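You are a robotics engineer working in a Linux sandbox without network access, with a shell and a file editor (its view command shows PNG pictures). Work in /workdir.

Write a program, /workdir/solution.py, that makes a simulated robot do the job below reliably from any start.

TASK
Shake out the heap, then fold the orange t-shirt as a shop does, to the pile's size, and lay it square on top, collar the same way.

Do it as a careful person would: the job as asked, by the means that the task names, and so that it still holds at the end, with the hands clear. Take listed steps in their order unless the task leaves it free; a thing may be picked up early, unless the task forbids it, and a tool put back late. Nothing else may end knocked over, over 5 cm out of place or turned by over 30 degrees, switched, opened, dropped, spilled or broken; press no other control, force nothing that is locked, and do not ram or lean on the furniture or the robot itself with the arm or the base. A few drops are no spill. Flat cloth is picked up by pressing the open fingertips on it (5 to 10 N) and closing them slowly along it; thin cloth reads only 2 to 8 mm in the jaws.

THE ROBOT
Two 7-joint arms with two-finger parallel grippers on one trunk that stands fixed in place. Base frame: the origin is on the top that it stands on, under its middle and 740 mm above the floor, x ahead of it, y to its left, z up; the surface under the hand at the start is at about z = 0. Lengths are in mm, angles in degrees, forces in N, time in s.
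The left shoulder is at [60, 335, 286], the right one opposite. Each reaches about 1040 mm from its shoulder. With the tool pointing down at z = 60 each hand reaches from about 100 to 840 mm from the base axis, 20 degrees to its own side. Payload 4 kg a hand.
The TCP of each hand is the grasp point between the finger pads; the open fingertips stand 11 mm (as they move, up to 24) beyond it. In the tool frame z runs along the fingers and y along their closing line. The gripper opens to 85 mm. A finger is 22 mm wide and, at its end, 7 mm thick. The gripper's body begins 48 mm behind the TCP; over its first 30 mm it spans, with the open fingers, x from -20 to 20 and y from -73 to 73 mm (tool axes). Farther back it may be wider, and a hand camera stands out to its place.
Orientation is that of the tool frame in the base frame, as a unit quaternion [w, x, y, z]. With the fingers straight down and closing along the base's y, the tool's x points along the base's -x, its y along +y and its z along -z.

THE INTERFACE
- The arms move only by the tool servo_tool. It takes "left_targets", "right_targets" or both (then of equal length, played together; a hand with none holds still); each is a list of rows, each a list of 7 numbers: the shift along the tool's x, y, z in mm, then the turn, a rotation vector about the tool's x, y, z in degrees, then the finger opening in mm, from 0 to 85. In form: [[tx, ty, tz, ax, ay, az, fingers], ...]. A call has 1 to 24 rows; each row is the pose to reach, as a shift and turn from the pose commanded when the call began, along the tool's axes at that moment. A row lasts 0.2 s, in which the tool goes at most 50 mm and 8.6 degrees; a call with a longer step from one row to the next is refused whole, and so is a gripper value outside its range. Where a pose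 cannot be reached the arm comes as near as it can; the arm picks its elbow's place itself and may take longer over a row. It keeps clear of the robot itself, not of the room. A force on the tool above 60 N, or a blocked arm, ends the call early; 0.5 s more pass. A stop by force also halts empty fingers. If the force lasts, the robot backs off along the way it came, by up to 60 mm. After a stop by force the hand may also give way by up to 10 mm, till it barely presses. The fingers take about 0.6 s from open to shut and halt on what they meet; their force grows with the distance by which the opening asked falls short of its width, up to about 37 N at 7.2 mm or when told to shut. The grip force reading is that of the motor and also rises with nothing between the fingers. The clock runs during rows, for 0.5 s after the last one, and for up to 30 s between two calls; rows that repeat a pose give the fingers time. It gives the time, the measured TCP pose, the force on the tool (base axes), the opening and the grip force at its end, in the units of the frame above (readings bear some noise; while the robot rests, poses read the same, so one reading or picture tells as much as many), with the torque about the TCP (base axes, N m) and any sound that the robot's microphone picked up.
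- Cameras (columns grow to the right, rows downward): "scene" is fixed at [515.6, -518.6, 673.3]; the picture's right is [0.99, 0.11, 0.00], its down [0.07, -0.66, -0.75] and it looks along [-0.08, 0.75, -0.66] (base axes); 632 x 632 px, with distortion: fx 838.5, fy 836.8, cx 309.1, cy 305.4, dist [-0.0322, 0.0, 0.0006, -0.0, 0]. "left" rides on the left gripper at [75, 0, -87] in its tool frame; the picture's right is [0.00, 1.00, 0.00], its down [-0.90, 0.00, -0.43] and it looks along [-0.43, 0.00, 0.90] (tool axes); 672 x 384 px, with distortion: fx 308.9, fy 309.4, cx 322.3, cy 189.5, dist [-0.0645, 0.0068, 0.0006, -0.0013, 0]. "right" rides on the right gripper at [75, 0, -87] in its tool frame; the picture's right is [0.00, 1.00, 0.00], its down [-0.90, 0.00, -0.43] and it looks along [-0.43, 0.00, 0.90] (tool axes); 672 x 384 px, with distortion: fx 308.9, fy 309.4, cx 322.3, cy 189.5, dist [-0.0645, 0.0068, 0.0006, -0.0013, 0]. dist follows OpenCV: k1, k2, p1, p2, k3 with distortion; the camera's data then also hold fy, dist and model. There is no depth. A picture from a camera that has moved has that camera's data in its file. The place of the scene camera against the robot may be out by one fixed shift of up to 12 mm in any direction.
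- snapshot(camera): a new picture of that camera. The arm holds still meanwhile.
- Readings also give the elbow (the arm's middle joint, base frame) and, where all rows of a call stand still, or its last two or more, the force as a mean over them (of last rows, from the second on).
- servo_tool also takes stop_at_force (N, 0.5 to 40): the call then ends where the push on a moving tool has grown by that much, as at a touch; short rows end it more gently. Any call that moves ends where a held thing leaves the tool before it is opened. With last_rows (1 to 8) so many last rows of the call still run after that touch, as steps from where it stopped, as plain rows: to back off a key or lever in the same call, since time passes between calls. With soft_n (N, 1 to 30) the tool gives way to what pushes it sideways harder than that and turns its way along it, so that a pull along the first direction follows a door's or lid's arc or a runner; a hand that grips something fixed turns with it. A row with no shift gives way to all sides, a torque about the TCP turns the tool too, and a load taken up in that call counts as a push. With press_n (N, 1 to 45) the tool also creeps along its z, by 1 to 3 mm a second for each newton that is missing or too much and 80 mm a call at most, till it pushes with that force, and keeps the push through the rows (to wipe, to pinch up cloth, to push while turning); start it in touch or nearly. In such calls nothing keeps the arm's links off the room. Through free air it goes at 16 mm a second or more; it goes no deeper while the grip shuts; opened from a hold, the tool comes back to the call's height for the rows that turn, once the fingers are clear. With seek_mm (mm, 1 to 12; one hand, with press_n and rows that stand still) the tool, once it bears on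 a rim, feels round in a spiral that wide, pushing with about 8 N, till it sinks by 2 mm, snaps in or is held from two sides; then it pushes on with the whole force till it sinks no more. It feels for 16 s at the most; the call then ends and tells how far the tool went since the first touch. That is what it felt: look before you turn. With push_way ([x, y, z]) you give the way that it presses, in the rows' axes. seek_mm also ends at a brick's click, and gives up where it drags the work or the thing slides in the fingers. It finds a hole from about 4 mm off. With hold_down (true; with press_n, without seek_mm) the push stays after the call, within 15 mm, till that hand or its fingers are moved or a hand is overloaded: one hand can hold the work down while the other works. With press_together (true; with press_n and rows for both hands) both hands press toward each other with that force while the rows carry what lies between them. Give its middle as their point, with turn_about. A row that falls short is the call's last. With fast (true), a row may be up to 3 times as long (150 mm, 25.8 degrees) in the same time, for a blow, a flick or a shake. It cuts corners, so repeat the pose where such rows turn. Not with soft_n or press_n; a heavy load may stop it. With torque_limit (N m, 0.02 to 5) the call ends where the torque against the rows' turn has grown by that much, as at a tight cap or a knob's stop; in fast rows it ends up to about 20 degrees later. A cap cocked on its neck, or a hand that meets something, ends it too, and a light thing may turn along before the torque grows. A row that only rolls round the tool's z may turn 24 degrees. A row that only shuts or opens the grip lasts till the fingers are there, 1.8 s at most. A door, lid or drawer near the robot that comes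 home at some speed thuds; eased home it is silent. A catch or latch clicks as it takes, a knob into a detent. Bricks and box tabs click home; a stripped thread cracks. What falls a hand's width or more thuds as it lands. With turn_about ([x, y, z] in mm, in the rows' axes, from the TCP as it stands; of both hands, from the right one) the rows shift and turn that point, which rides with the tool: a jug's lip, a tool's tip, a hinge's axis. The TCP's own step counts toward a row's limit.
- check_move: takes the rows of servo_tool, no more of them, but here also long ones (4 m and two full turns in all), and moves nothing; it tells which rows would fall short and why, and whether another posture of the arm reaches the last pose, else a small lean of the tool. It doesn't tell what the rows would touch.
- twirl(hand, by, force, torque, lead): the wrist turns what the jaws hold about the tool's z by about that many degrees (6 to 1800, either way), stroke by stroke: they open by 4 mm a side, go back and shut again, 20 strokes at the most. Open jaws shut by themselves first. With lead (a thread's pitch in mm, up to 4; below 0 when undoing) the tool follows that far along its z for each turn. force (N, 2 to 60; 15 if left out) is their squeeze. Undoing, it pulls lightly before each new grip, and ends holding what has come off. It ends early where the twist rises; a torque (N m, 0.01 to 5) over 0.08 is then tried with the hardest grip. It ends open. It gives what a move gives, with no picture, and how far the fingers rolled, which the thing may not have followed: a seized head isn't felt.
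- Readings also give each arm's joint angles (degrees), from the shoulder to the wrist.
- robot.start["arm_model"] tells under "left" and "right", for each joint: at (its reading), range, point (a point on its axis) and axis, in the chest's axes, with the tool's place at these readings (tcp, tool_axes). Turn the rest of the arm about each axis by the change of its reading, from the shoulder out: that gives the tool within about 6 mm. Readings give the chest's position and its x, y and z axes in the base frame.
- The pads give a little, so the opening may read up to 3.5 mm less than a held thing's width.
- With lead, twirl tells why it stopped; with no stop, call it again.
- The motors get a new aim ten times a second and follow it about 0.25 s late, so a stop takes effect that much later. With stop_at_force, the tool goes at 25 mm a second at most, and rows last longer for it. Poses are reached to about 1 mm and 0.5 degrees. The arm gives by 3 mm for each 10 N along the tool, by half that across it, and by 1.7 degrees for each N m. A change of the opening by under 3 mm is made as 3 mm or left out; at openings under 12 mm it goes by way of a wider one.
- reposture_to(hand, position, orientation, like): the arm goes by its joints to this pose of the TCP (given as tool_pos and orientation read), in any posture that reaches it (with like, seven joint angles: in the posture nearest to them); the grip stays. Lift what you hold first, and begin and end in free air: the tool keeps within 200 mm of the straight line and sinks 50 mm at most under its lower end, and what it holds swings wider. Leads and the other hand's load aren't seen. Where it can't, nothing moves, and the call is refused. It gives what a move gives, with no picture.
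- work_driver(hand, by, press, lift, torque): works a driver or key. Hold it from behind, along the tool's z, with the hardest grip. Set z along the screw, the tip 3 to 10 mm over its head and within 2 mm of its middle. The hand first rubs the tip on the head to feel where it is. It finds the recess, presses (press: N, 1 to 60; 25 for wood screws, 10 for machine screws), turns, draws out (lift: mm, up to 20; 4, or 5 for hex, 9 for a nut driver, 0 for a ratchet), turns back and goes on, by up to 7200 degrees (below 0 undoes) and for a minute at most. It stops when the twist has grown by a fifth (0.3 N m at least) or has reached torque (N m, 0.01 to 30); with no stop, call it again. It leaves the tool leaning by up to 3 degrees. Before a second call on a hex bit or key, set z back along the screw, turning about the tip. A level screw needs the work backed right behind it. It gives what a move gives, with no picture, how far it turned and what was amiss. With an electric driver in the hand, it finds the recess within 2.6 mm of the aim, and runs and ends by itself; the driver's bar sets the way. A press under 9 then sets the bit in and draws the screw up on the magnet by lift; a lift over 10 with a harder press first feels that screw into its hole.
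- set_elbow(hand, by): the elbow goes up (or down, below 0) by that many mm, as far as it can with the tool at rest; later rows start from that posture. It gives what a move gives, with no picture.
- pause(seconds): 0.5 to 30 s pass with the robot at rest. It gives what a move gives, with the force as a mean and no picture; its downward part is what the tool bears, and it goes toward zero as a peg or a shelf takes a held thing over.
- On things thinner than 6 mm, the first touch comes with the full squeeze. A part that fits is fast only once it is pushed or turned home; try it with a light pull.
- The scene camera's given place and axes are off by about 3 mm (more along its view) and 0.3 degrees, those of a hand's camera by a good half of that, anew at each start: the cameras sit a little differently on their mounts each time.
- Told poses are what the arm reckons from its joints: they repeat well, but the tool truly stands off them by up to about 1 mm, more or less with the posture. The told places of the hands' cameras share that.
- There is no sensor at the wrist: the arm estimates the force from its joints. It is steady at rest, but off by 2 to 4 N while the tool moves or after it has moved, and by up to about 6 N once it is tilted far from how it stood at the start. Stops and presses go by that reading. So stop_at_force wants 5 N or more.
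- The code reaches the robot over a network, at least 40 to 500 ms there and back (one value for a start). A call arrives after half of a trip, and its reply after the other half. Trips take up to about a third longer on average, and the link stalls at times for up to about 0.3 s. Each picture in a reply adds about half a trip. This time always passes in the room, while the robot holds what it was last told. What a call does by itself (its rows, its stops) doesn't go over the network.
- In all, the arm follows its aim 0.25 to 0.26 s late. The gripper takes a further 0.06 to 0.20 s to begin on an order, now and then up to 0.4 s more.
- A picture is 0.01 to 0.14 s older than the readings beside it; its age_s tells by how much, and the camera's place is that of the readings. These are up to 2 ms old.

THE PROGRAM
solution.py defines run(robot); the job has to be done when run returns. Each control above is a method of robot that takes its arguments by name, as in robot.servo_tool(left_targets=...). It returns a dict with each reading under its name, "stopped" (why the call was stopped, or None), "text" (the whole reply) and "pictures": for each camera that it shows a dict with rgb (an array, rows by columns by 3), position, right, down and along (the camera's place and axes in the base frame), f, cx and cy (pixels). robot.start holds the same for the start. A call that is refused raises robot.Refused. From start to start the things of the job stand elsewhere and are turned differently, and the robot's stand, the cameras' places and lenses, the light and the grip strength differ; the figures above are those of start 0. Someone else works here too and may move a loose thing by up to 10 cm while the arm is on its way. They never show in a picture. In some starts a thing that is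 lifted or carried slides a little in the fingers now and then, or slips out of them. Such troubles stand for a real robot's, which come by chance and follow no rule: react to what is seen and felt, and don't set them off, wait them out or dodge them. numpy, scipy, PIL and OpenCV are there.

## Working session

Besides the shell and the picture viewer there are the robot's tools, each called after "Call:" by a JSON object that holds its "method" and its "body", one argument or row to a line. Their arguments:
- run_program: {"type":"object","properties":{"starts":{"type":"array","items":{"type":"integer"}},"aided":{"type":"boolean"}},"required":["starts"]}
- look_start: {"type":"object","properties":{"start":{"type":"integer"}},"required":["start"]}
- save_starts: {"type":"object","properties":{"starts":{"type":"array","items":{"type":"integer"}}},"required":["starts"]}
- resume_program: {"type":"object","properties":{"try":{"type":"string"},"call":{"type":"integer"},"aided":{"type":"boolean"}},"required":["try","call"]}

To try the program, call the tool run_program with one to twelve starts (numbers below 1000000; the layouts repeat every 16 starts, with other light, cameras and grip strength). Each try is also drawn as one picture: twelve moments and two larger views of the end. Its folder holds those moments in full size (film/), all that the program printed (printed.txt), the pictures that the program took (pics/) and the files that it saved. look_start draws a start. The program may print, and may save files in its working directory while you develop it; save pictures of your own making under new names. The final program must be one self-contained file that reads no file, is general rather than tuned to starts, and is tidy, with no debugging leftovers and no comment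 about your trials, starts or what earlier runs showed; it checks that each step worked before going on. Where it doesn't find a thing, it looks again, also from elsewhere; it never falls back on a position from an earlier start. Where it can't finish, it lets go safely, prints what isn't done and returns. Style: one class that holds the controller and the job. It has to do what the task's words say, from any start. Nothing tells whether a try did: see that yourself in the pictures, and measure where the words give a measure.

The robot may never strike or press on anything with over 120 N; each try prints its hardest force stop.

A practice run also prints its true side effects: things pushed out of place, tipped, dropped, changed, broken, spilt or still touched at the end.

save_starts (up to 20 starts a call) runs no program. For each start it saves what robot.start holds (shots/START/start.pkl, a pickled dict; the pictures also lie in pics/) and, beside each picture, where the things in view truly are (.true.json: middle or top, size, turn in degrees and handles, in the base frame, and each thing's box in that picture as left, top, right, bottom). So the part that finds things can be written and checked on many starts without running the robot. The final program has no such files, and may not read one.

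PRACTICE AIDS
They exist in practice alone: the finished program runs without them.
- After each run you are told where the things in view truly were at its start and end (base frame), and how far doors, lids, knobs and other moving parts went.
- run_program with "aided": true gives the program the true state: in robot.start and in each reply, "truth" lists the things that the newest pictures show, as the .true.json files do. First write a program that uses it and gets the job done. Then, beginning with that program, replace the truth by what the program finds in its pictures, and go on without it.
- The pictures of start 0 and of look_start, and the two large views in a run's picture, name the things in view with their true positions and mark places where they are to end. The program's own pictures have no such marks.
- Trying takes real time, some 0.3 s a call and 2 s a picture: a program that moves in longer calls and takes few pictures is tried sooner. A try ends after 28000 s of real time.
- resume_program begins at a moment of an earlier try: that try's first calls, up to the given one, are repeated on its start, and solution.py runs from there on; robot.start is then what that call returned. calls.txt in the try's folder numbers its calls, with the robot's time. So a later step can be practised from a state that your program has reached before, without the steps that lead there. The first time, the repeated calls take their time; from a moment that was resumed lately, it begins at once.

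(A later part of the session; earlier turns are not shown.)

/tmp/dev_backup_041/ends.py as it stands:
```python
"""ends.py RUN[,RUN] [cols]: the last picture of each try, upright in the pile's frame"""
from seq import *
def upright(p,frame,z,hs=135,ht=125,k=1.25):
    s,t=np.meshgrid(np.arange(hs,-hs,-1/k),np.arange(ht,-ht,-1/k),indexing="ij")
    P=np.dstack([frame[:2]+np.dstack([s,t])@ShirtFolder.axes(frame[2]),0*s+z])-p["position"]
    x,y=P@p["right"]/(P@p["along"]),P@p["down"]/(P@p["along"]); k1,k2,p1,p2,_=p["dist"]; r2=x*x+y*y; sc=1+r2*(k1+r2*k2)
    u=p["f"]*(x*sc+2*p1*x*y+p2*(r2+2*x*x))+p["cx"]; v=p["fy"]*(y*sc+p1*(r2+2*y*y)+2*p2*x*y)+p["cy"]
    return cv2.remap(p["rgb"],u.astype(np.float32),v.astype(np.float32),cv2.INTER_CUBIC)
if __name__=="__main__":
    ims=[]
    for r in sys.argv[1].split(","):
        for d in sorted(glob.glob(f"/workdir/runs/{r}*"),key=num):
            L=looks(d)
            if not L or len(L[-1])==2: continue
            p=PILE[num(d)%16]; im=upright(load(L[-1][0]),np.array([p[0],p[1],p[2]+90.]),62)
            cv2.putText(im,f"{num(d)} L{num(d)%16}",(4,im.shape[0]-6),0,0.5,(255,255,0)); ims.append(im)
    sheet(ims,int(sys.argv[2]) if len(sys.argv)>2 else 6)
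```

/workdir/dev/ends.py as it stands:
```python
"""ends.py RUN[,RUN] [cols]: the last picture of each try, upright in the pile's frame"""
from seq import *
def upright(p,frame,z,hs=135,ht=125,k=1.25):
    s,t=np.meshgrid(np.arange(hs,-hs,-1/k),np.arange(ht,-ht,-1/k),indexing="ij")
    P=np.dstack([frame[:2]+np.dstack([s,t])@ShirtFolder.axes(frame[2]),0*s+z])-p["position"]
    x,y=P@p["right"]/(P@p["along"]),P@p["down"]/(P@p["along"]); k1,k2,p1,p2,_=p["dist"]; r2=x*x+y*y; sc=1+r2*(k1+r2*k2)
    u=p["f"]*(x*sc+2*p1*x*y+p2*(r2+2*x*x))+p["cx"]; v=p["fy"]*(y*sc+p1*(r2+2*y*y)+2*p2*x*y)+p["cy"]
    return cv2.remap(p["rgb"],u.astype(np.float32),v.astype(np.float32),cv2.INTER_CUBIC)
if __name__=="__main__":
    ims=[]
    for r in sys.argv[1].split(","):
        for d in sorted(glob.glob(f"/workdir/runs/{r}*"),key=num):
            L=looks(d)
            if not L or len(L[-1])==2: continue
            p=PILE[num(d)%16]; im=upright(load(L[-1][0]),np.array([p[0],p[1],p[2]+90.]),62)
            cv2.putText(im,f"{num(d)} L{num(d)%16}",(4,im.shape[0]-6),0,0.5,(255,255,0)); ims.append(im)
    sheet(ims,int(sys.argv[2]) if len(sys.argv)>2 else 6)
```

```bash
cd /workdir; sed -n 431,860p solution.py
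```

```text
        points = points[np.linalg.norm(points[:, None] - self.shoulders[:, :Z], axis=2).min(axis=1) > 160]
        along = points @ way / np.linalg.norm(way)
        return points[along > along.max() - 25].mean(axis=0)

    def two_ends(self):
        """Grips at both ends of the shirt along its longest way."""
        hull = cv2.convexHull(GRID[self.shirt].astype(np.float32))[:, 0]
        way = max((hull[:, None] - hull).reshape(-1, 2), key=np.linalg.norm)
        return self.tip(way), self.tip(-way)

    def cover(self):
        """The shirt's area, as a share of what it covers lying open."""
        return self.shirt.sum() * CELL ** 2 / (WIDTH * LENGTH)

    def find_hem(self):
        """The frame, heading outward, and half the span of an end that fills a rectangle as wide as the body.

        An end that faces along the lane is preferred, as the shirt is laid that way.
        """
        points, area = GRID[self.shirt], 130 * WIDTH
        best, hem = 0.95, (None, 0)
        for heading in range(-180, 180, 3):
            axes = self.axes(heading)
            end = points[np.argsort(points @ axes[0])[-int(area / CELL ** 2):]]
            s, t = axes @ (end - end.mean(axis=0)).T
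            width = np.clip(np.sqrt(12) * t.std(), 0.88 * WIDTH, 1.02 * WIDTH)
            inside = (np.abs(s) < area / width / 2) & (np.abs(t) < width / 2)
            score = inside.sum() * CELL ** 2 / area + 0.02 * axes[0, X] ** 2
            if score > best:
                left, right = (end[np.argmax(s + side * t)] for side in SIDE)
                frame = np.array([*(left + right) / 2, self.wrap(self.heading(left - right) - 90)])
                best, hem = score, (frame, np.linalg.norm(left - right) / 2)
        return hem

    def face_up(self):
        return self.ink(self.colour, self.shirt)[0].sum() * CELL ** 2 > 600

    def extent(self, origin, heading):
        """How far the shirt reaches from a point along a heading."""
        points = self.to_frame(np.array([*origin, heading]), GRID[self.shirt])
        return points[np.abs(points[:, 1]) < 4, 0].max(initial=0)

    def edges(self, frame, s):
        """How far the shirt reaches to the left and to the right of a frame's axis at s."""
        return np.array([self.extent(self.to_table(frame, [at, 0]), frame[2] + 90 * side)
                         for at, side in np.broadcast(s, SIDE)])

    def body(self, stretch):
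        """The frame at the far end, midway between the sides along a stretch, and the length."""
        frame = np.array([*self.place, 0])
        for _ in range(3):
            along = self.to_frame(frame, GRID[self.shirt])[:, 0]
            end = np.percentile(along, 98) + 0.018 * np.ptp(along)
            back = np.linspace(30, stretch, 20)
            edges = np.array([self.edges(frame, end - s) for s in back])
            slope, offset = np.polyfit(-back, edges @ SIDE / 2, 1)
            frame = np.array([*self.to_table(frame, [end, offset]), frame[2] + np.degrees(np.arctan(slope))])
        return frame, end - along.min()

    def tucks(self, frame, length):
        """For each side, the s of a grip at the cuff's upper corner and how far the sleeve is tucked in.

        A tucked sleeve is short and draws a notch into the shoulder; one that lies doubled over does not.
        """
        points = self.to_frame(frame, GRID[self.shirt])
        s = np.array([points[np.argmax(points @ [-0.5, side]), 0] + 14 for side in SIDE])
        sides = [self.extent(self.to_table(frame, [0, t]), frame[2] + 180) for t in SIDE * (WIDTH / 2 - 10)]
        notches = length - SHOULDER_DROP - np.array(sides)
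        return s, np.minimum(CUFF_T + 3 - self.edges(frame, s), 1.5 * notches)

    def outermost(self, frame, stretch, line):
        """For each side, the s along a stretch at which the shirt stands out most beyond a line."""
        s, t = self.to_frame(frame, GRID[self.shirt]).T
        places = []
        for side in SIDE:
            beyond = np.where((s > stretch[0]) & (s < stretch[1]), side * t, 0) - line
            places.append(s[beyond > beyond.max() - np.clip(beyond.max() / 2, 4, 35)].mean())
        return np.array(places)

    def collar_corners(self, frame):
        """How far the collar's two corners lie behind the hem's frame, and how far beside its axis."""
        points = self.to_frame(frame, GRID[self.shirt])
        halves = [np.abs(points[side * points[:, 1] > 20]) for side in SIDE]
        return np.array([half[half[:, 0] > half[:, 0].max() - 3].mean(axis=0) for half in halves]).T

    def box(self, frame):
        """The middle and the size of the shirt in a frame."""
        points = self.to_frame(frame, GRID[self.shirt])
        return (points.min(axis=0) + points.max(axis=0)) / 2, np.ptp(points, axis=0)

    # ---- Handling cloth ----

    def sideways(self, frame):
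        """For each hand, the way from its side toward a frame's axis."""
        return -np.outer(SIDE, self.axes(frame[2])[1])

    def lengthways(self, heading):
        return np.tile(self.axes(heading)[0], (2, 1))

    def holding(self, least=0.8):
        return (self.pose[:, GAP] == 0) & (self.read("width") > least)

    def pinch(self, edges, inward, depth=22, force=8, thickness=2, least=1, busy=BOTH):
        """The busy hands take hold of edges of cloth, depth mm inward of them; the jaws must then read least mm.

        The inner finger pins the cloth while the outer one slides along beneath and turns the edge up.
        """
        def closing(gap):
            poses = self.vary(edges, gap=gap, shift=inward * (depth - gap / 2))
            poses[:, LEAN_X:GAP] += inward * np.degrees(np.arcsin(thickness / (max(gap, 13, 2 * thickness) + 7)))
            poses = self.fit(poses, uneven=4)
            for pose, way, needed in zip(poses, inward, busy):
                across, along, _ = self.tool(pose)[1].as_matrix().T
                rise = along[Z] * np.sign(along[:Z] @ way) * (gap / 2 + 3.5)
                pose[Z] += max(rise, thickness - rise) + 5 * abs(across[Z]) if needed else 100
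            return poses

        # Half of any lean that is needed, taken in advance, keeps it to one side throughout.
        edges = (edges + self.fit(edges, uneven=8)) / 2
        start = closing(depth + 10)
        self.move(self.vary(start, rise=185), self.vary(start, rise=65), step=100, fast=True)
        free = self.read("ft_force")[:, Z]
        self.move(*[self.vary(start, rise=rise) for rise in (14, 6, 2, 0)])
        press = np.clip(0.3 * (force + free - self.read("ft_force")[:, Z]), -6, 7)
        self.move(*[self.vary(closing(gap), rise=-press) for gap in (*np.linspace(depth + 10, 13, 5), 0, 0)])
        self.move(self.vary(self.pose, rise=12))
        if not self.holding(least)[busy].all():
            self.let_go(-inward, 12)
            raise RuntimeError("the cloth was missed")

    def release(self, poses, onward, comb, gap=26):
        """Poses that open the jaws onward, then comb the edge that they held flat that way."""
        return [self.vary(poses, gap=gap, rise=rise, shift=onward * (gap / 2 + share * comb))
                for rise, share in ((1, 0), (2, 0), (3, 0.3), (4, 0.65), (6, 1), (25, 1), (65, 1))]

    def let_go(self, onward, comb):
        self.move(*self.release(self.pose, onward, comb))

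    def shake_and_lay(self, poses, nearest=160, end=None, drop=LENGTH - 10):
        """Shake the shirt, which hangs drop mm, then lay it along the lane, between x = nearest and x = end."""
        def hands(x, z):
            carrying = self.vary(poses, z=z, shift=[x, self.lane[Y]] - poses[busy, :Z].mean(axis=0))
            return np.where(busy[:, None], carrying, self.pair(self.lane, -150, 250, 300, 90))

        busy = self.holding()
        if not busy.any():
            raise RuntimeError("the shirt slipped")
        end = end or self.lane[X] - 24
        slack = max(0, nearest + drop - end - 40)
        first = end + 40 - drop + slack
        self.place = np.array([(first + end + 40) / 2, self.lane[Y]])
        self.move(self.vary(self.pose, z=np.maximum(self.pose[:, Z], 250)), hands(300, 470))
        self.move(*[hands(300, z) for z in (480, 425, 495, 425, 495, 495)], step=140, fast=True)
        self.move(hands(first, drop + 45), hands(first, drop), hands(first + 15, drop - 40),
                  hands(end - 20, 50 + slack), hands(end, 16), step=35)
        held = self.holding()
        self.let_go(self.lengthways(0), 25)
        self.stage = self.stage + 1 if held.all() else 0

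    def put_down(self):
        """After a mishap, leave the shirt on the table and free the hands."""
        with suppress(RuntimeError):
            if np.any(self.pose[self.holding(), Z] > 120):
                self.stacked = False
                self.shake_and_lay(self.pose)
        with suppress(RuntimeError):
            low = np.where(self.holding(), np.minimum(self.pose[:, Z], self.pile_top + 40), self.pose[:, Z])
            self.move(self.vary(self.pose, z=low))
        with suppress(RuntimeError):
            self.move(*[self.vary(self.pose, gap=30, rise=rise) for rise in (0, 0, 50)])

    def spread_by_ends(self, *ends):
        """Take the shirt by two ends, draw them apart till it is taut, shake it and lay it out."""
        right, left = sorted(ends, key=lambda end: end[Y])
        frame = np.array([*(left + right) / 2, self.heading(left - right) - 90])
        half = np.linalg.norm(left - right) / 2
        self.pinch(self.pair(frame, 0, half + 6, 0, 0, outward=min(0, (half - 110) / 2)), self.sideways(frame))
        aloft = np.array([300, self.lane[Y], 0])
        half = max(half - 16, 85)
        self.move(self.vary(self.pose, z=160), self.pair(aloft, 0, half, 440, 0))
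        half = max(half, CUFF_T - 12)
        try:
            self.move(self.pair(aloft, 0, half, 440, 0), step=4, stop_at_force=6)
        except RuntimeError:
            half = np.ptp(self.pose[:, Y]) / 2 - 10
        self.shake_and_lay(self.pair(aloft, 0, half, 440, 0), 280, min(self.walls[X] - 80, 620), 370)

    def spread_by_hem(self, hem, half):
        """Take the shirt by the corners of its hem, shake it and lay it out, face down if the arms allow."""
        facing = self.wrap(hem[2] + 180 * self.face_up())
        frame = np.array([*hem[:2], facing if abs(facing) < 115 else self.wrap(facing, 180)])
        self.pinch(self.pair(frame, 0, half - 16, 0, 90), -self.lengthways(hem[2]))
        lifted = self.pair(np.array([380, self.lane[Y], 0]), 0, half - 18, 250, 90)
        self.move(lifted)
        self.shake_and_lay(lifted)
        self.stage = 0

    def spread_by_tip(self, tip, heading, floor=0):
        """Lift the shirt with one hand by a tip that points along a heading, so that it falls open."""
        busy = (SIDE > 0) == (tip[Y] > self.lane[Y])
        yaw = (SIDE * heading + 45) % 180 + 45
        hands = self.pair(np.array([*tip, 0]), ~busy * (380 - tip[X]), ~busy * 280, floor, np.where(busy, yaw, 90))
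        self.pinch(hands, -self.lengthways(heading), busy=busy)
        self.shake_and_lay(hands)

    def spread(self):
        """Shake the shirt by the points that bring it nearer to lying open, face down, hem away.

        While no hem shows, these stages follow each other: by both ends, twice by the tip that hung
        lowest and the end across from it, and by the lowest tip alone. Where a grip keeps
        failing, the shirt is lifted by one tip after another round its outline instead.
        """
        hem, half = self.find_hem()
        lowest = self.tip([-1, 0])
        if self.mishaps > 1:
            tip = self.tip(self.axes(100 * self.mishaps)[0])
            self.spread_by_tip(tip, self.heading(tip - self.place))
        elif hem is not None and self.cover() > 0.42 and abs(hem[2]) > 60:
            self.spread_by_hem(hem, half)
        elif hem is not None and self.cover() > 0.8:
            ways = [[0, -1], [1, -1] if self.face_up() else [0, 1]] @ self.axes(hem[2])
            self.spread_by_ends(*map(self.tip, ways))
        elif self.stage == 0:
            self.spread_by_ends(*self.two_ends())
        elif self.stage < 3:
            ends = [self.tip([1, side]) for side in SIDE]
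            self.spread_by_ends(lowest, max(ends, key=lambda end: np.linalg.norm(end - lowest)))
        else:
            self.spread_by_tip(lowest, self.heading(lowest - self.place))

    def draw_cuffs(self, frame, s, slack, busy):
        """The busy hands take the cuffs at s and draw them outward by their slack."""
        t = np.where(busy, self.edges(frame, s), WIDTH / 2 + 30)
        self.pinch(self.pair(frame, s, t, 0, 180), self.sideways(frame), 19, busy=busy)
        drawn = self.pair(frame, np.minimum(s, CUFF_S - 45), t - 19 + slack, np.where(busy, 5, 105), 180)
        self.move(self.vary(drawn, rise=12), drawn, step=10)
        self.let_go(-self.sideways(frame), 0)

    def turn_flaps(self, frame, s, busy, line, height, goal, tried):
        """One busy hand after the other carries the edge at s over its fold line, to s = goal, and lets go."""
        depth = 19 + 5 * tried
        t = np.where(busy, self.edges(frame, s), CUFF_T) - depth
        self.pinch(self.pair(frame, s, t + depth, 0, 180), self.sideways(frame), depth, 8 + 2 * tried, busy=busy)
        slant = np.clip(goal - s, -30, 0)
        for i in np.flatnonzero(busy):
            arc = [self.pair(frame, s + slant * share, line + (t - line) * np.cos(np.pi * share),
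                             8 + (height - 8) * share + 0.75 * (t - line) * np.sin(np.pi * share), 180)
                   for share in np.linspace(0, 1, 4 + int((t[i] - line) / 20))[1:]]
            arc += self.release(arc[-1], self.sideways(frame), 15)
            arc.append(self.pair(frame, s, 210, 110, 180, gap=26))
            self.move(*[np.where(np.c_[SIDE] == SIDE[i], poses, self.pose) for poses in arc], step=44)

    def turn_collar(self, frame, tried):
        """Take both shoulders, so near the collar that it cannot flop back, and carry them over to the hem."""
        behind, beside = self.collar_corners(frame)
        inside = self.pair(frame, 42 - behind, beside, 0, 45, ahead=-16, outward=-16)
        headings = frame[2] + 135 * SIDE
        outward = self.axes(headings)[0].T
        reach = np.array([[self.extent(pose[:Z], heading)] for pose, heading in zip(inside, headings)])
        depth = 25 + 4 * tried
        crowding = max(0, CAMERA_ROOM - beside.sum() - np.sum(reach - depth) / np.sqrt(2))
        edges = self.vary(inside, shift=outward * reach - self.sideways(frame) * crowding / 2)
        self.pinch(edges, -outward, depth, 9 + 2 * tried, least=1.4)
        s, t = self.to_frame(frame, self.pose[:, :Z]).T
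        crease = (min(33, self.walls[X] - 16 - frame[X]) - behind.max()) / 2
        self.move(*[self.pair(frame, crease - (crease - s) * np.cos(np.pi * share), SIDE * t + 6 * share,
                              3 + 28 * share + 0.5 * (crease - s) * np.sin(np.pi * share),
                              45 + 90 * share, -14, -min(28, 18 + 36 * share))
                    for share in np.linspace(0, 1, 15)[1:]], step=46)
        self.place = self.to_table(frame, [-100, 0])
        self.let_go(self.axes(frame[2] + 45 * SIDE)[0].T, 18)

    def carry_to_pile(self, frame, t):
        """Scoop the folded shirt up by its sides, t from the frame's axis, and drape it onto the pile."""
        def hands(base, back, z, pitch):
            return self.pair(base, s - back, t, z, 180, pitch, -24)

        middle, size = self.box(frame)
        hang = size[0] - 85
        s = middle[0] - size[0] / 2 + hang
        depth = np.clip(np.max(self.edges(frame, s) - t), 25, 70)
        self.pinch(self.pair(frame, s, t + depth, 0, 180), self.sideways(frame), depth, 10, 9, 4.7)
        goal = np.array([*self.to_table(self.pile, [6, 0] - middle), self.pile[2]])
        top, back = self.pile_top, 0.83 * hang
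        self.move(hands(frame, 25, 70, 14), hands(frame, hang / 2, top + hang + 27, 8), step=30)
        self.move(hands(goal, 80, top + hang + 27, 4), hands(goal, back, top + hang + 12, 4), step=35)
        if not self.holding().all():
            raise RuntimeError("the folded shirt slipped")
        self.stacked = True
        self.move(hands(goal, back, top + back, 6), hands(goal, 0.2 * back, top + 50, 20),
                  hands(goal, 0, top + 24, 20), hands(goal, 0, top + 20, 0), step=25)
        self.let_go(-self.sideways(goal), 15)

    # ---- The job ----

    def attempt(self, action, *arguments):
        """Do one piece of handling; if it is cut short, put the shirt down. The caller looks at the outcome."""
        try:
            action(*arguments)
            self.mishaps = 0
        except RuntimeError:
            self.mishaps += 1
            self.put_down()

    def lies_open(self):
        """Whether the shirt lies flat and face down, its collar toward the robot."""
        hem, _ = self.find_hem()
        if hem is None or abs(hem[2]) > 20 or self.cover() < 0.9 or self.face_up():
            return False
        return self.body(200)[1] > 0.955 * LENGTH

    def lies_smooth(self):
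        """Whether the shirt lies open with nothing tucked under, not even a corner of its collar."""
        if not self.lies_open() or self.cover() < 0.94:
            return False
        behind, _ = self.collar_corners(self.body(200)[0])
        return np.ptp(behind) < 16

    def smooth_sleeves(self):
        """Draw out any sleeve that lies tucked under its shoulder."""
        for _ in range(2):
            frame, length = self.body(200)
            s, slack = self.tucks(frame, length)
            if slack.max() < 18:
                return
            self.attempt(self.draw_cuffs, frame, s, slack, slack >= 18)
            self.find_shirt()

    def shake_out(self):
        """Spread the shirt till it lies open and smooth."""
        self.find_shirt()
        for _ in range(SPREADS):
            self.attempt(self.spread)
            self.find_shirt()
            if self.lies_open():
                self.smooth_sleeves()
                if self.lies_smooth():
                    return
        raise RuntimeError("it did not come to lie open")

    def fold_in(self, frame, stretch, line, height, goal):
        """Fold whatever stands out beyond the lines on both sides along a stretch onto the back."""
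        for tried in range(TRIES + 1):
            s = self.outermost(frame, stretch, line)
            busy = self.edges(frame, s) > self.pile_size[1] / 2 + 22
            if not busy.any():
                return
            if tried < TRIES:
                beside = np.clip(s + 22 * min(tried, self.mishaps), *stretch)
                self.attempt(self.turn_flaps, frame, beside, busy, line, height, goal, tried)
                self.find_shirt()
        raise RuntimeError("a side did not stay folded")

    def fold_sides(self):
        """Fold the sides in, first near the hem, then by the cuffs; the bend takes up some of the width."""
        frame, half = self.body(200)[0], self.pile_size[1] / 2
        self.fold_in(frame, (-76, -64), half - 4, 10, -70)
        self.fold_in(frame, (-LENGTH, -150), half - 18, 16, CUFF_S - 27)
        frame = self.body(350)[0]
        if not all(-40 < self.edges(frame, s).sum() - 2 * half < 28 for s in (-100, -200, -300)):
            raise RuntimeError("its sides did not fold to the pile's width")

    def fold_half(self):
        """Fold the collar over to the hem; give the hem's frame and the lower half's edges."""
        for tried in range(TRIES):
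            frame = self.body(350)[0]
            lower = self.edges(frame, -70)
            self.attempt(self.turn_collar, frame, tried)
            self.find_shirt()
            if self.face_up():
                return frame, lower
        raise RuntimeError("its collar did not come over to the hem")

    def stack(self, frame, lower):
        """Lay the folded shirt on the pile, looking at both just before."""
        for tried in range(TRIES):
            self.find_pile(self.pile[:2])
            self.find_shirt()
            middle, size = self.box(frame)
            mark = self.print_frame(self.colour, self.shirt)
            if mark is None or np.abs(size - self.pile_size).max() > 40:
                raise RuntimeError("it did not fold to the pile's size")
            self.print_due = self.to_frame(frame, mark[:2]) - middle
            self.attempt(self.carry_to_pile, frame, np.maximum(lower - 30 - 6 * tried, 45))
            if self.stacked:
                return
        raise RuntimeError("it could not be carried")

    def lies_square(self):
        """Whether the shirt keeps within the pile's edges, its print upright and where it is due."""
        cloth, mark = self.printed(self.look_at_pile(self.pile[:2]), self.pile_top + 15)
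        if mark is None or abs(self.wrap(mark[2] - self.pile[2])) > 35:
            return False
        beyond = np.abs(self.to_frame(self.pile, GRID[cloth])) - self.pile_size / 2
        return max(beyond.max(), np.abs(self.to_frame(self.pile, mark[:2]) - self.print_due).max()) < 25

    def unstack(self):
        """Lift the shirt off the pile by its collar and lay it in the lane."""
        collar = self.to_table(self.pile, [self.pile_size[0] / 2 - 18, 0])
        self.spread_by_tip(collar, self.pile[2], self.pile_top + 3)
        self.stacked = False

    def work(self):
        """Do the job; where a step cannot be mended, shake the shirt out anew."""
        for rounds_left in reversed(range(ROUNDS)):
            try:
                if not self.stacked:
                    undone = "shaken out, folded or stacked"
                    if self.lane is None:
                        self.survey()
                    self.shake_out()
                    undone = "folded or stacked"
                    self.fold_sides()
                    frame, lower = self.fold_half()
                    undone = "stacked"
                    self.stack(frame, lower)
                undone = "seen to lie square on the pile"
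                if self.lies_square():
                    return
                report = "The shirt does not lie square on the pile."
                if rounds_left:
                    self.unstack()
            except (RuntimeError, ValueError) as trouble:
                report = f"The shirt is not {undone}: {trouble}."
                self.put_down()
        print(report)


def run(robot):
    ShirtFolder(robot).work()
```

View /tmp/v2.png

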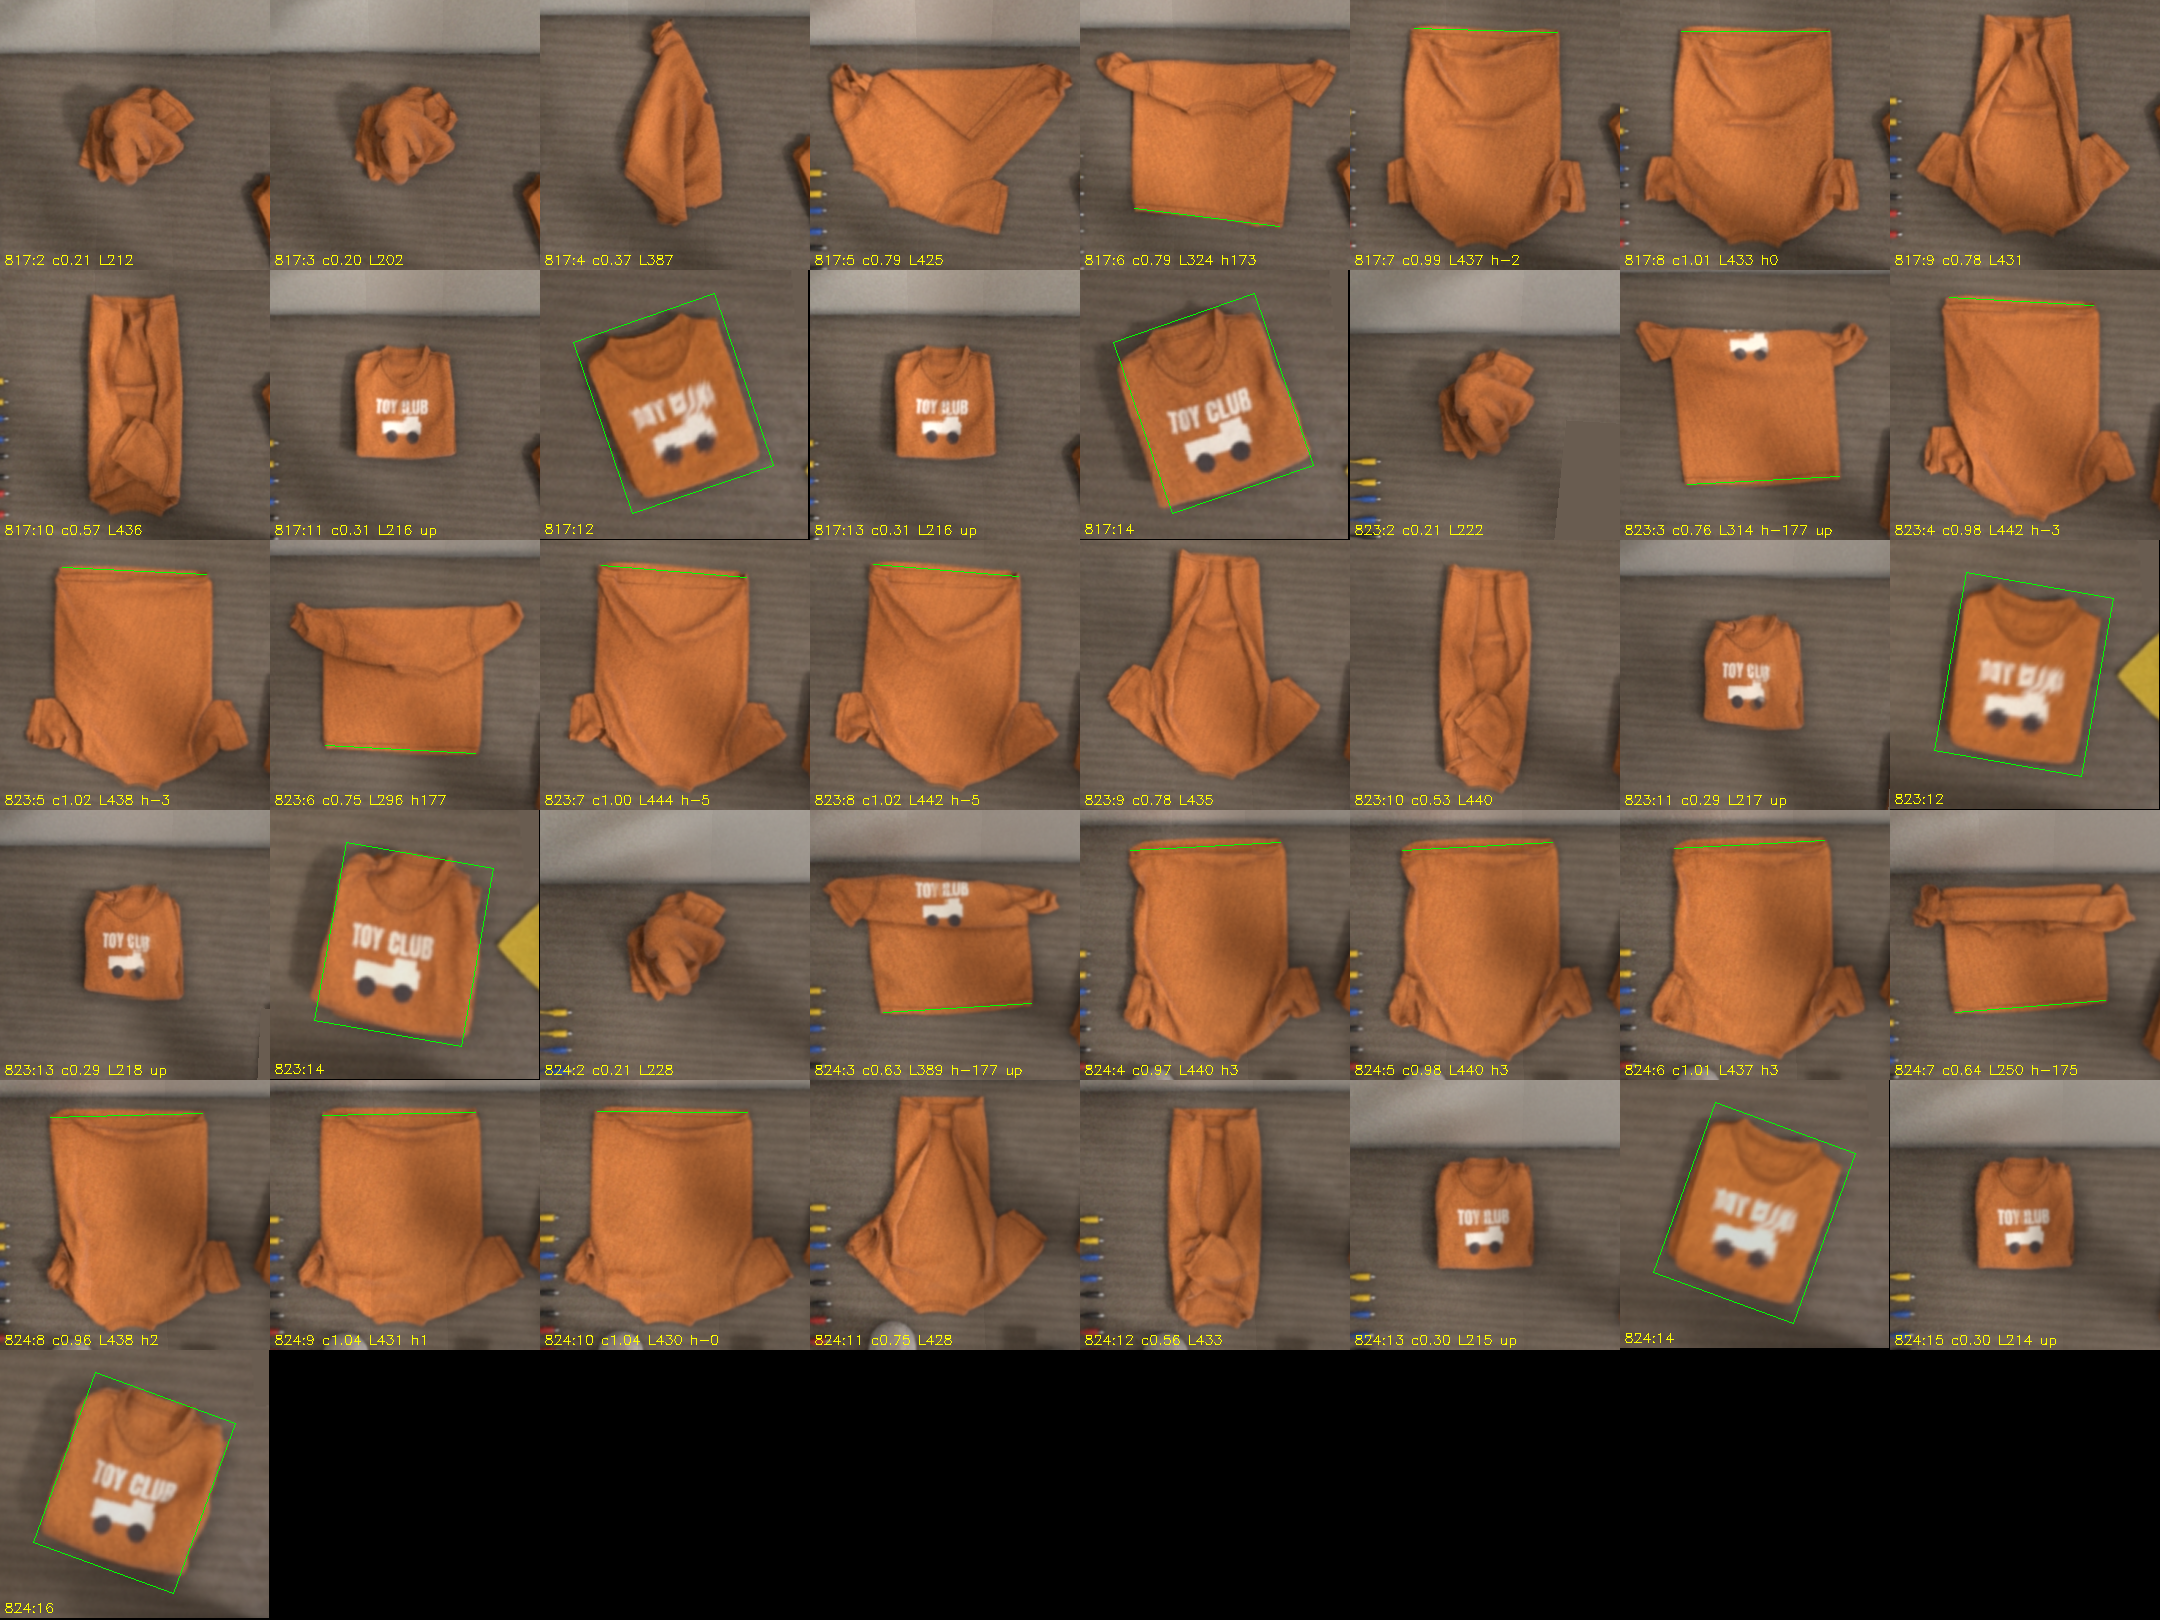

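View /workdir/runs/044_start809/film.png

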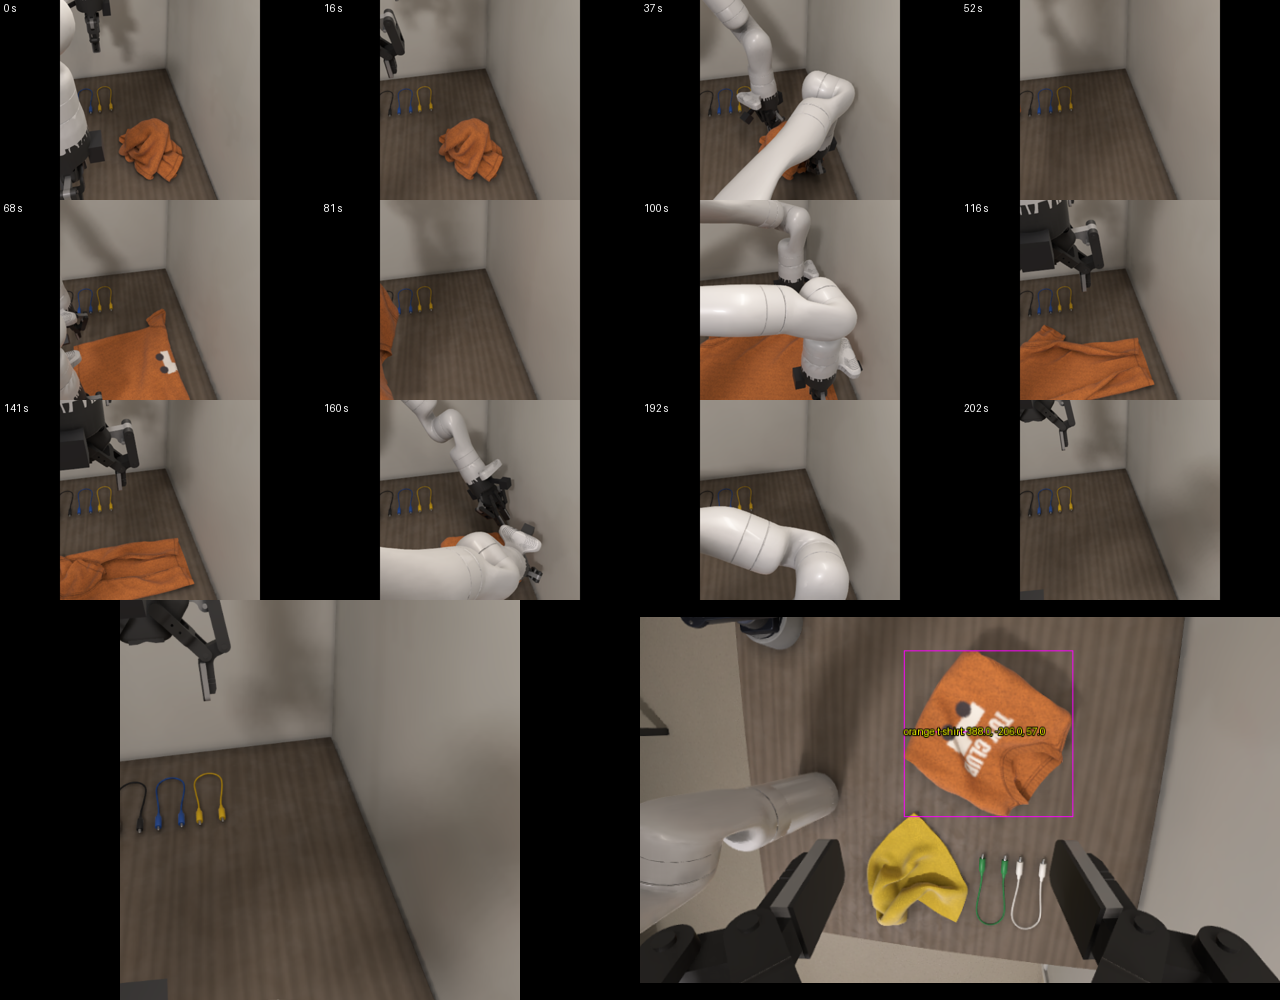

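```bash
cd /workdir/runs; head -30 044_start824/calls.txt | cut -c1-260; echo; cat 044_start824/printed.txt | head; for d in 043* 044*; do echo $d $(wc -l < $d/calls.txt) $(wc -c < $d/printed.txt); done
```

```text
1 2.5 s reposture_to
2 4.7 s reposture_to
3 10.0 s servo_tool
4 14.8 s reposture_to
5 16.4 s reposture_to
6 16.6 s snapshot
7 16.9 s snapshot
8 20.1 s servo_tool
9 22.5 s reposture_to
10 24.0 s reposture_to
11 24.2 s snapshot
12 28.0 s servo_tool
13 28.2 s snapshot
14 28.4 s snapshot
15 31.9 s servo_tool
16 33.8 s servo_tool
17 36.6 s servo_tool
18 37.6 s servo_tool
19 41.4 s servo_tool
20 46.9 s servo_tool
21 48.8 s servo_tool
22 49.9 s servo_tool
23 52.2 s servo_tool
24 56.8 s servo_tool
25 60.1 s servo_tool
26 62.6 s servo_tool
27 64.5 s reposture_to
28 66.1 s reposture_to
29 66.3 s snapshot
30 66.6 s snapshot

043_start800 85 0
043_start801 95 0
043_start802 90 0
043_start803 95 0
043_start804 83 0
043_start805 94 0
043_start806 86 0
043_start808 100 0
043_start810 103 0
043_start811 83 0
043_start812 83 0
043_start814 92 0
044_start807 95 0
044_start809 87 0
044_start813 103 0
044_start815 83 0
044_start817 132 0
044_start818 93 0
044_start819 94 0
044_start820 82 0
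044_start821 93 0
044_start822 95 0
044_start823 130 0
044_start824 155 0
```

View /workdir/runs/044_start817/film.png

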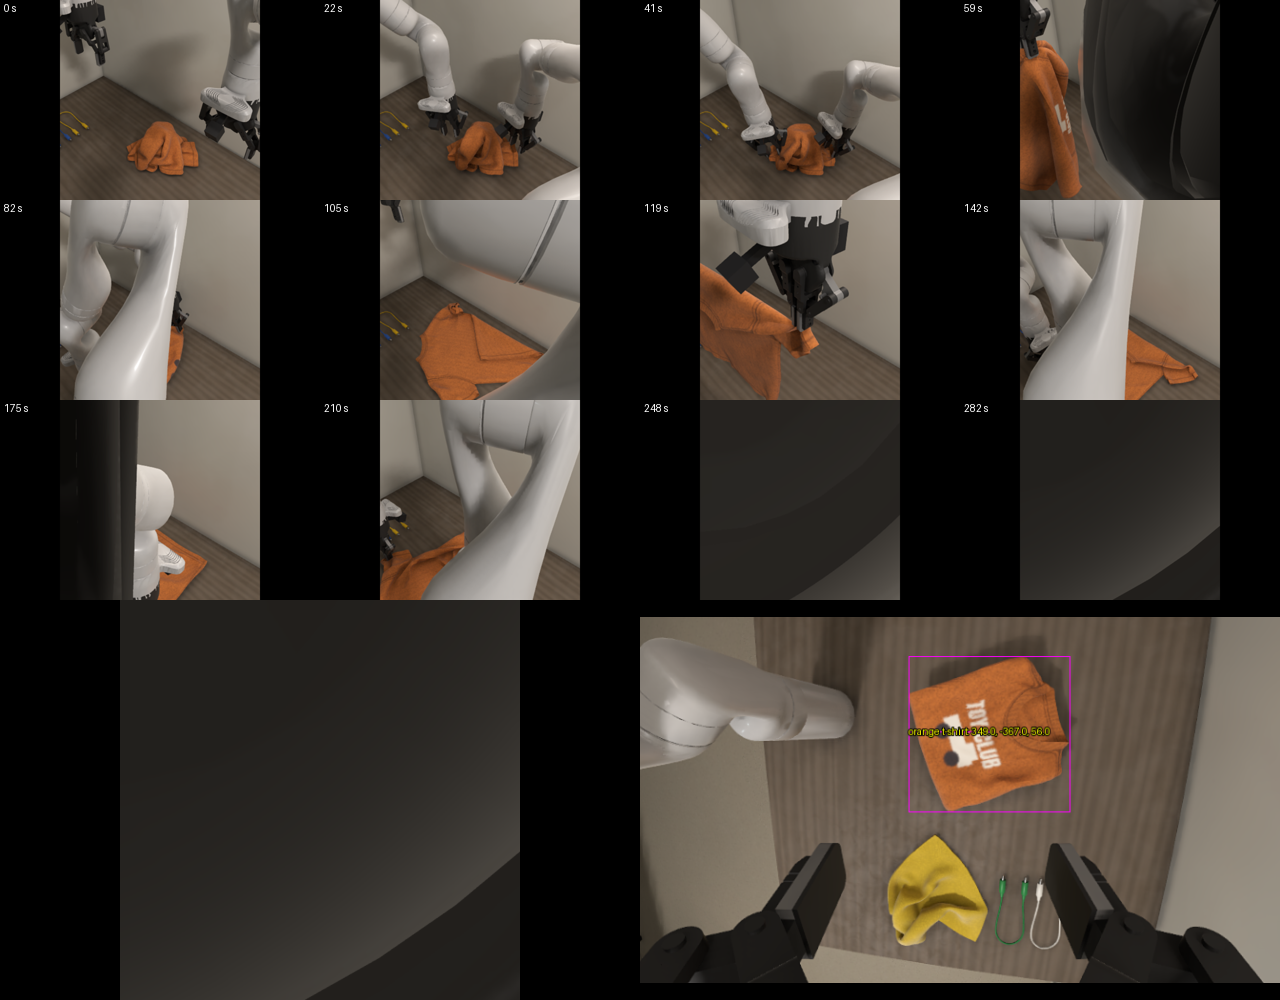

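```bash
cd /workdir/runs; python3 - <<'E'
import glob,itertools
for d in sorted(glob.glob("04[34]*")):
    c=[l.split()[3] for l in open(d+"/calls.txt") if len(l.split())>3 and l.split()[3]!="reposture_to"]
    print(d,[ (len(list(g)) if k=="servo_tool" else k) for k,g in itertools.groupby(c) if k!="snapshot"])
E
sed -n 14,45p 044_start817/calls.txt; cd /workdir/dev; python3 ends.py 043,044 8; cmp /workdir/solution.py /workdir/runs/044_start824/solution.py && cmp /workdir/solution.py /workdir/runs/043_start800/solution.py && echo unchanged
```

```text
043_start800 [1, 1, 1, 12, 10, 7, 7, 7, 1, 1, 9]
043_start801 [1, 1, 1, 12, 10, 7, 7, 7, 7, 1, 1, 9]
043_start802 [1, 1, 1, 12, 10, 7, 7, 7, 7, 1, 1, 9]
043_start803 [1, 1, 1, 12, 10, 7, 7, 7, 7, 1, 1, 9]
043_start804 [1, 1, 1, 12, 10, 7, 7, 7, 1, 1, 9]
043_start805 [1, 1, 1, 12, 10, 7, 7, 7, 7, 1, 1, 9]
043_start806 [1, 1, 1, 12, 10, 7, 7, 7, 1, 1, 9]
043_start808 [1, 1, 1, 12, 11, 7, 7, 7, 7, 1, 1, 9]
043_start810 [1, 1, 1, 12, 10, 7, 7, 7, 7, 7, 1, 1, 9]
043_start811 [1, 1, 1, 12, 10, 7, 7, 7, 1, 1, 9]
043_start812 [1, 1, 1, 12, 10, 7, 7, 7, 1, 1, 9]
043_start814 [1, 1, 1, 12, 10, 7, 7, 7, 7, 1, 1, 9]
044_start807 [1, 1, 1, 12, 10, 7, 7, 7, 7, 1, 1, 9]
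044_start809 [1, 1, 1, 12, 10, 7, 7, 7, 1, 1, 9]
044_start813 [1, 1, 1, 12, 10, 7, 7, 7, 7, 7, 1, 1, 9]
044_start815 [1, 1, 1, 12, 10, 7, 7, 7, 1, 1, 9]
044_start817 [1, 1, 1, 8, 12, 11, 11, 10, 7, 7, 7, 7, 1, 1, 9]
044_start818 [1, 1, 1, 12, 10, 7, 7, 8, 7, 1, 1, 9]
044_start819 [1, 1, 1, 12, 10, 7, 7, 7, 7, 1, 1, 9]
044_start820 [1, 1, 1, 12, 10, 7, 7, 7, 1, 1, 9]
044_start821 [1, 1, 1, 12, 10, 7, 7, 7, 7, 1, 1, 9]
044_start822 [1, 1, 1, 12, 10, 7, 7, 7, 7, 1, 1, 9]
044_start823 [1, 1, 1, 12, 10, 7, 11, 10, 7, 7, 7, 7, 1, 1, 9]
044_start824 [1, 1, 1, 12, 11, 7, 7, 11, 11, 7, 7, 7, 7, 7, 1, 1, 9]
14 25.5 s servo_tool
15 26.4 s servo_tool
16 28.8 s servo_tool
17 29.6 s servo_tool
18 31.4 s servo_tool
19 33.8 s servo_tool
20 35.5 s reposture_to
21 35.6 s snapshot
22 35.8 s snapshot
23 38.9 s servo_tool
24 40.5 s servo_tool
25 42.9 s servo_tool
26 44.2 s servo_tool
27 48.1 s servo_tool
28 53.5 s servo_tool
29 55.7 s servo_tool
30 58.9 s servo_tool
31 61.4 s servo_tool
32 67.0 s servo_tool
33 69.5 s servo_tool
34 71.7 s servo_tool
35 71.8 s snapshot
36 72.0 s snapshot
37 76.0 s servo_tool
38 77.7 s servo_tool
39 80.2 s servo_tool
40 81.5 s servo_tool
41 86.4 s servo_tool
42 89.0 s servo_tool
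43 90.0 s servo_tool
44 92.1 s servo_tool
45 97.0 s servo_tool
unchanged
```

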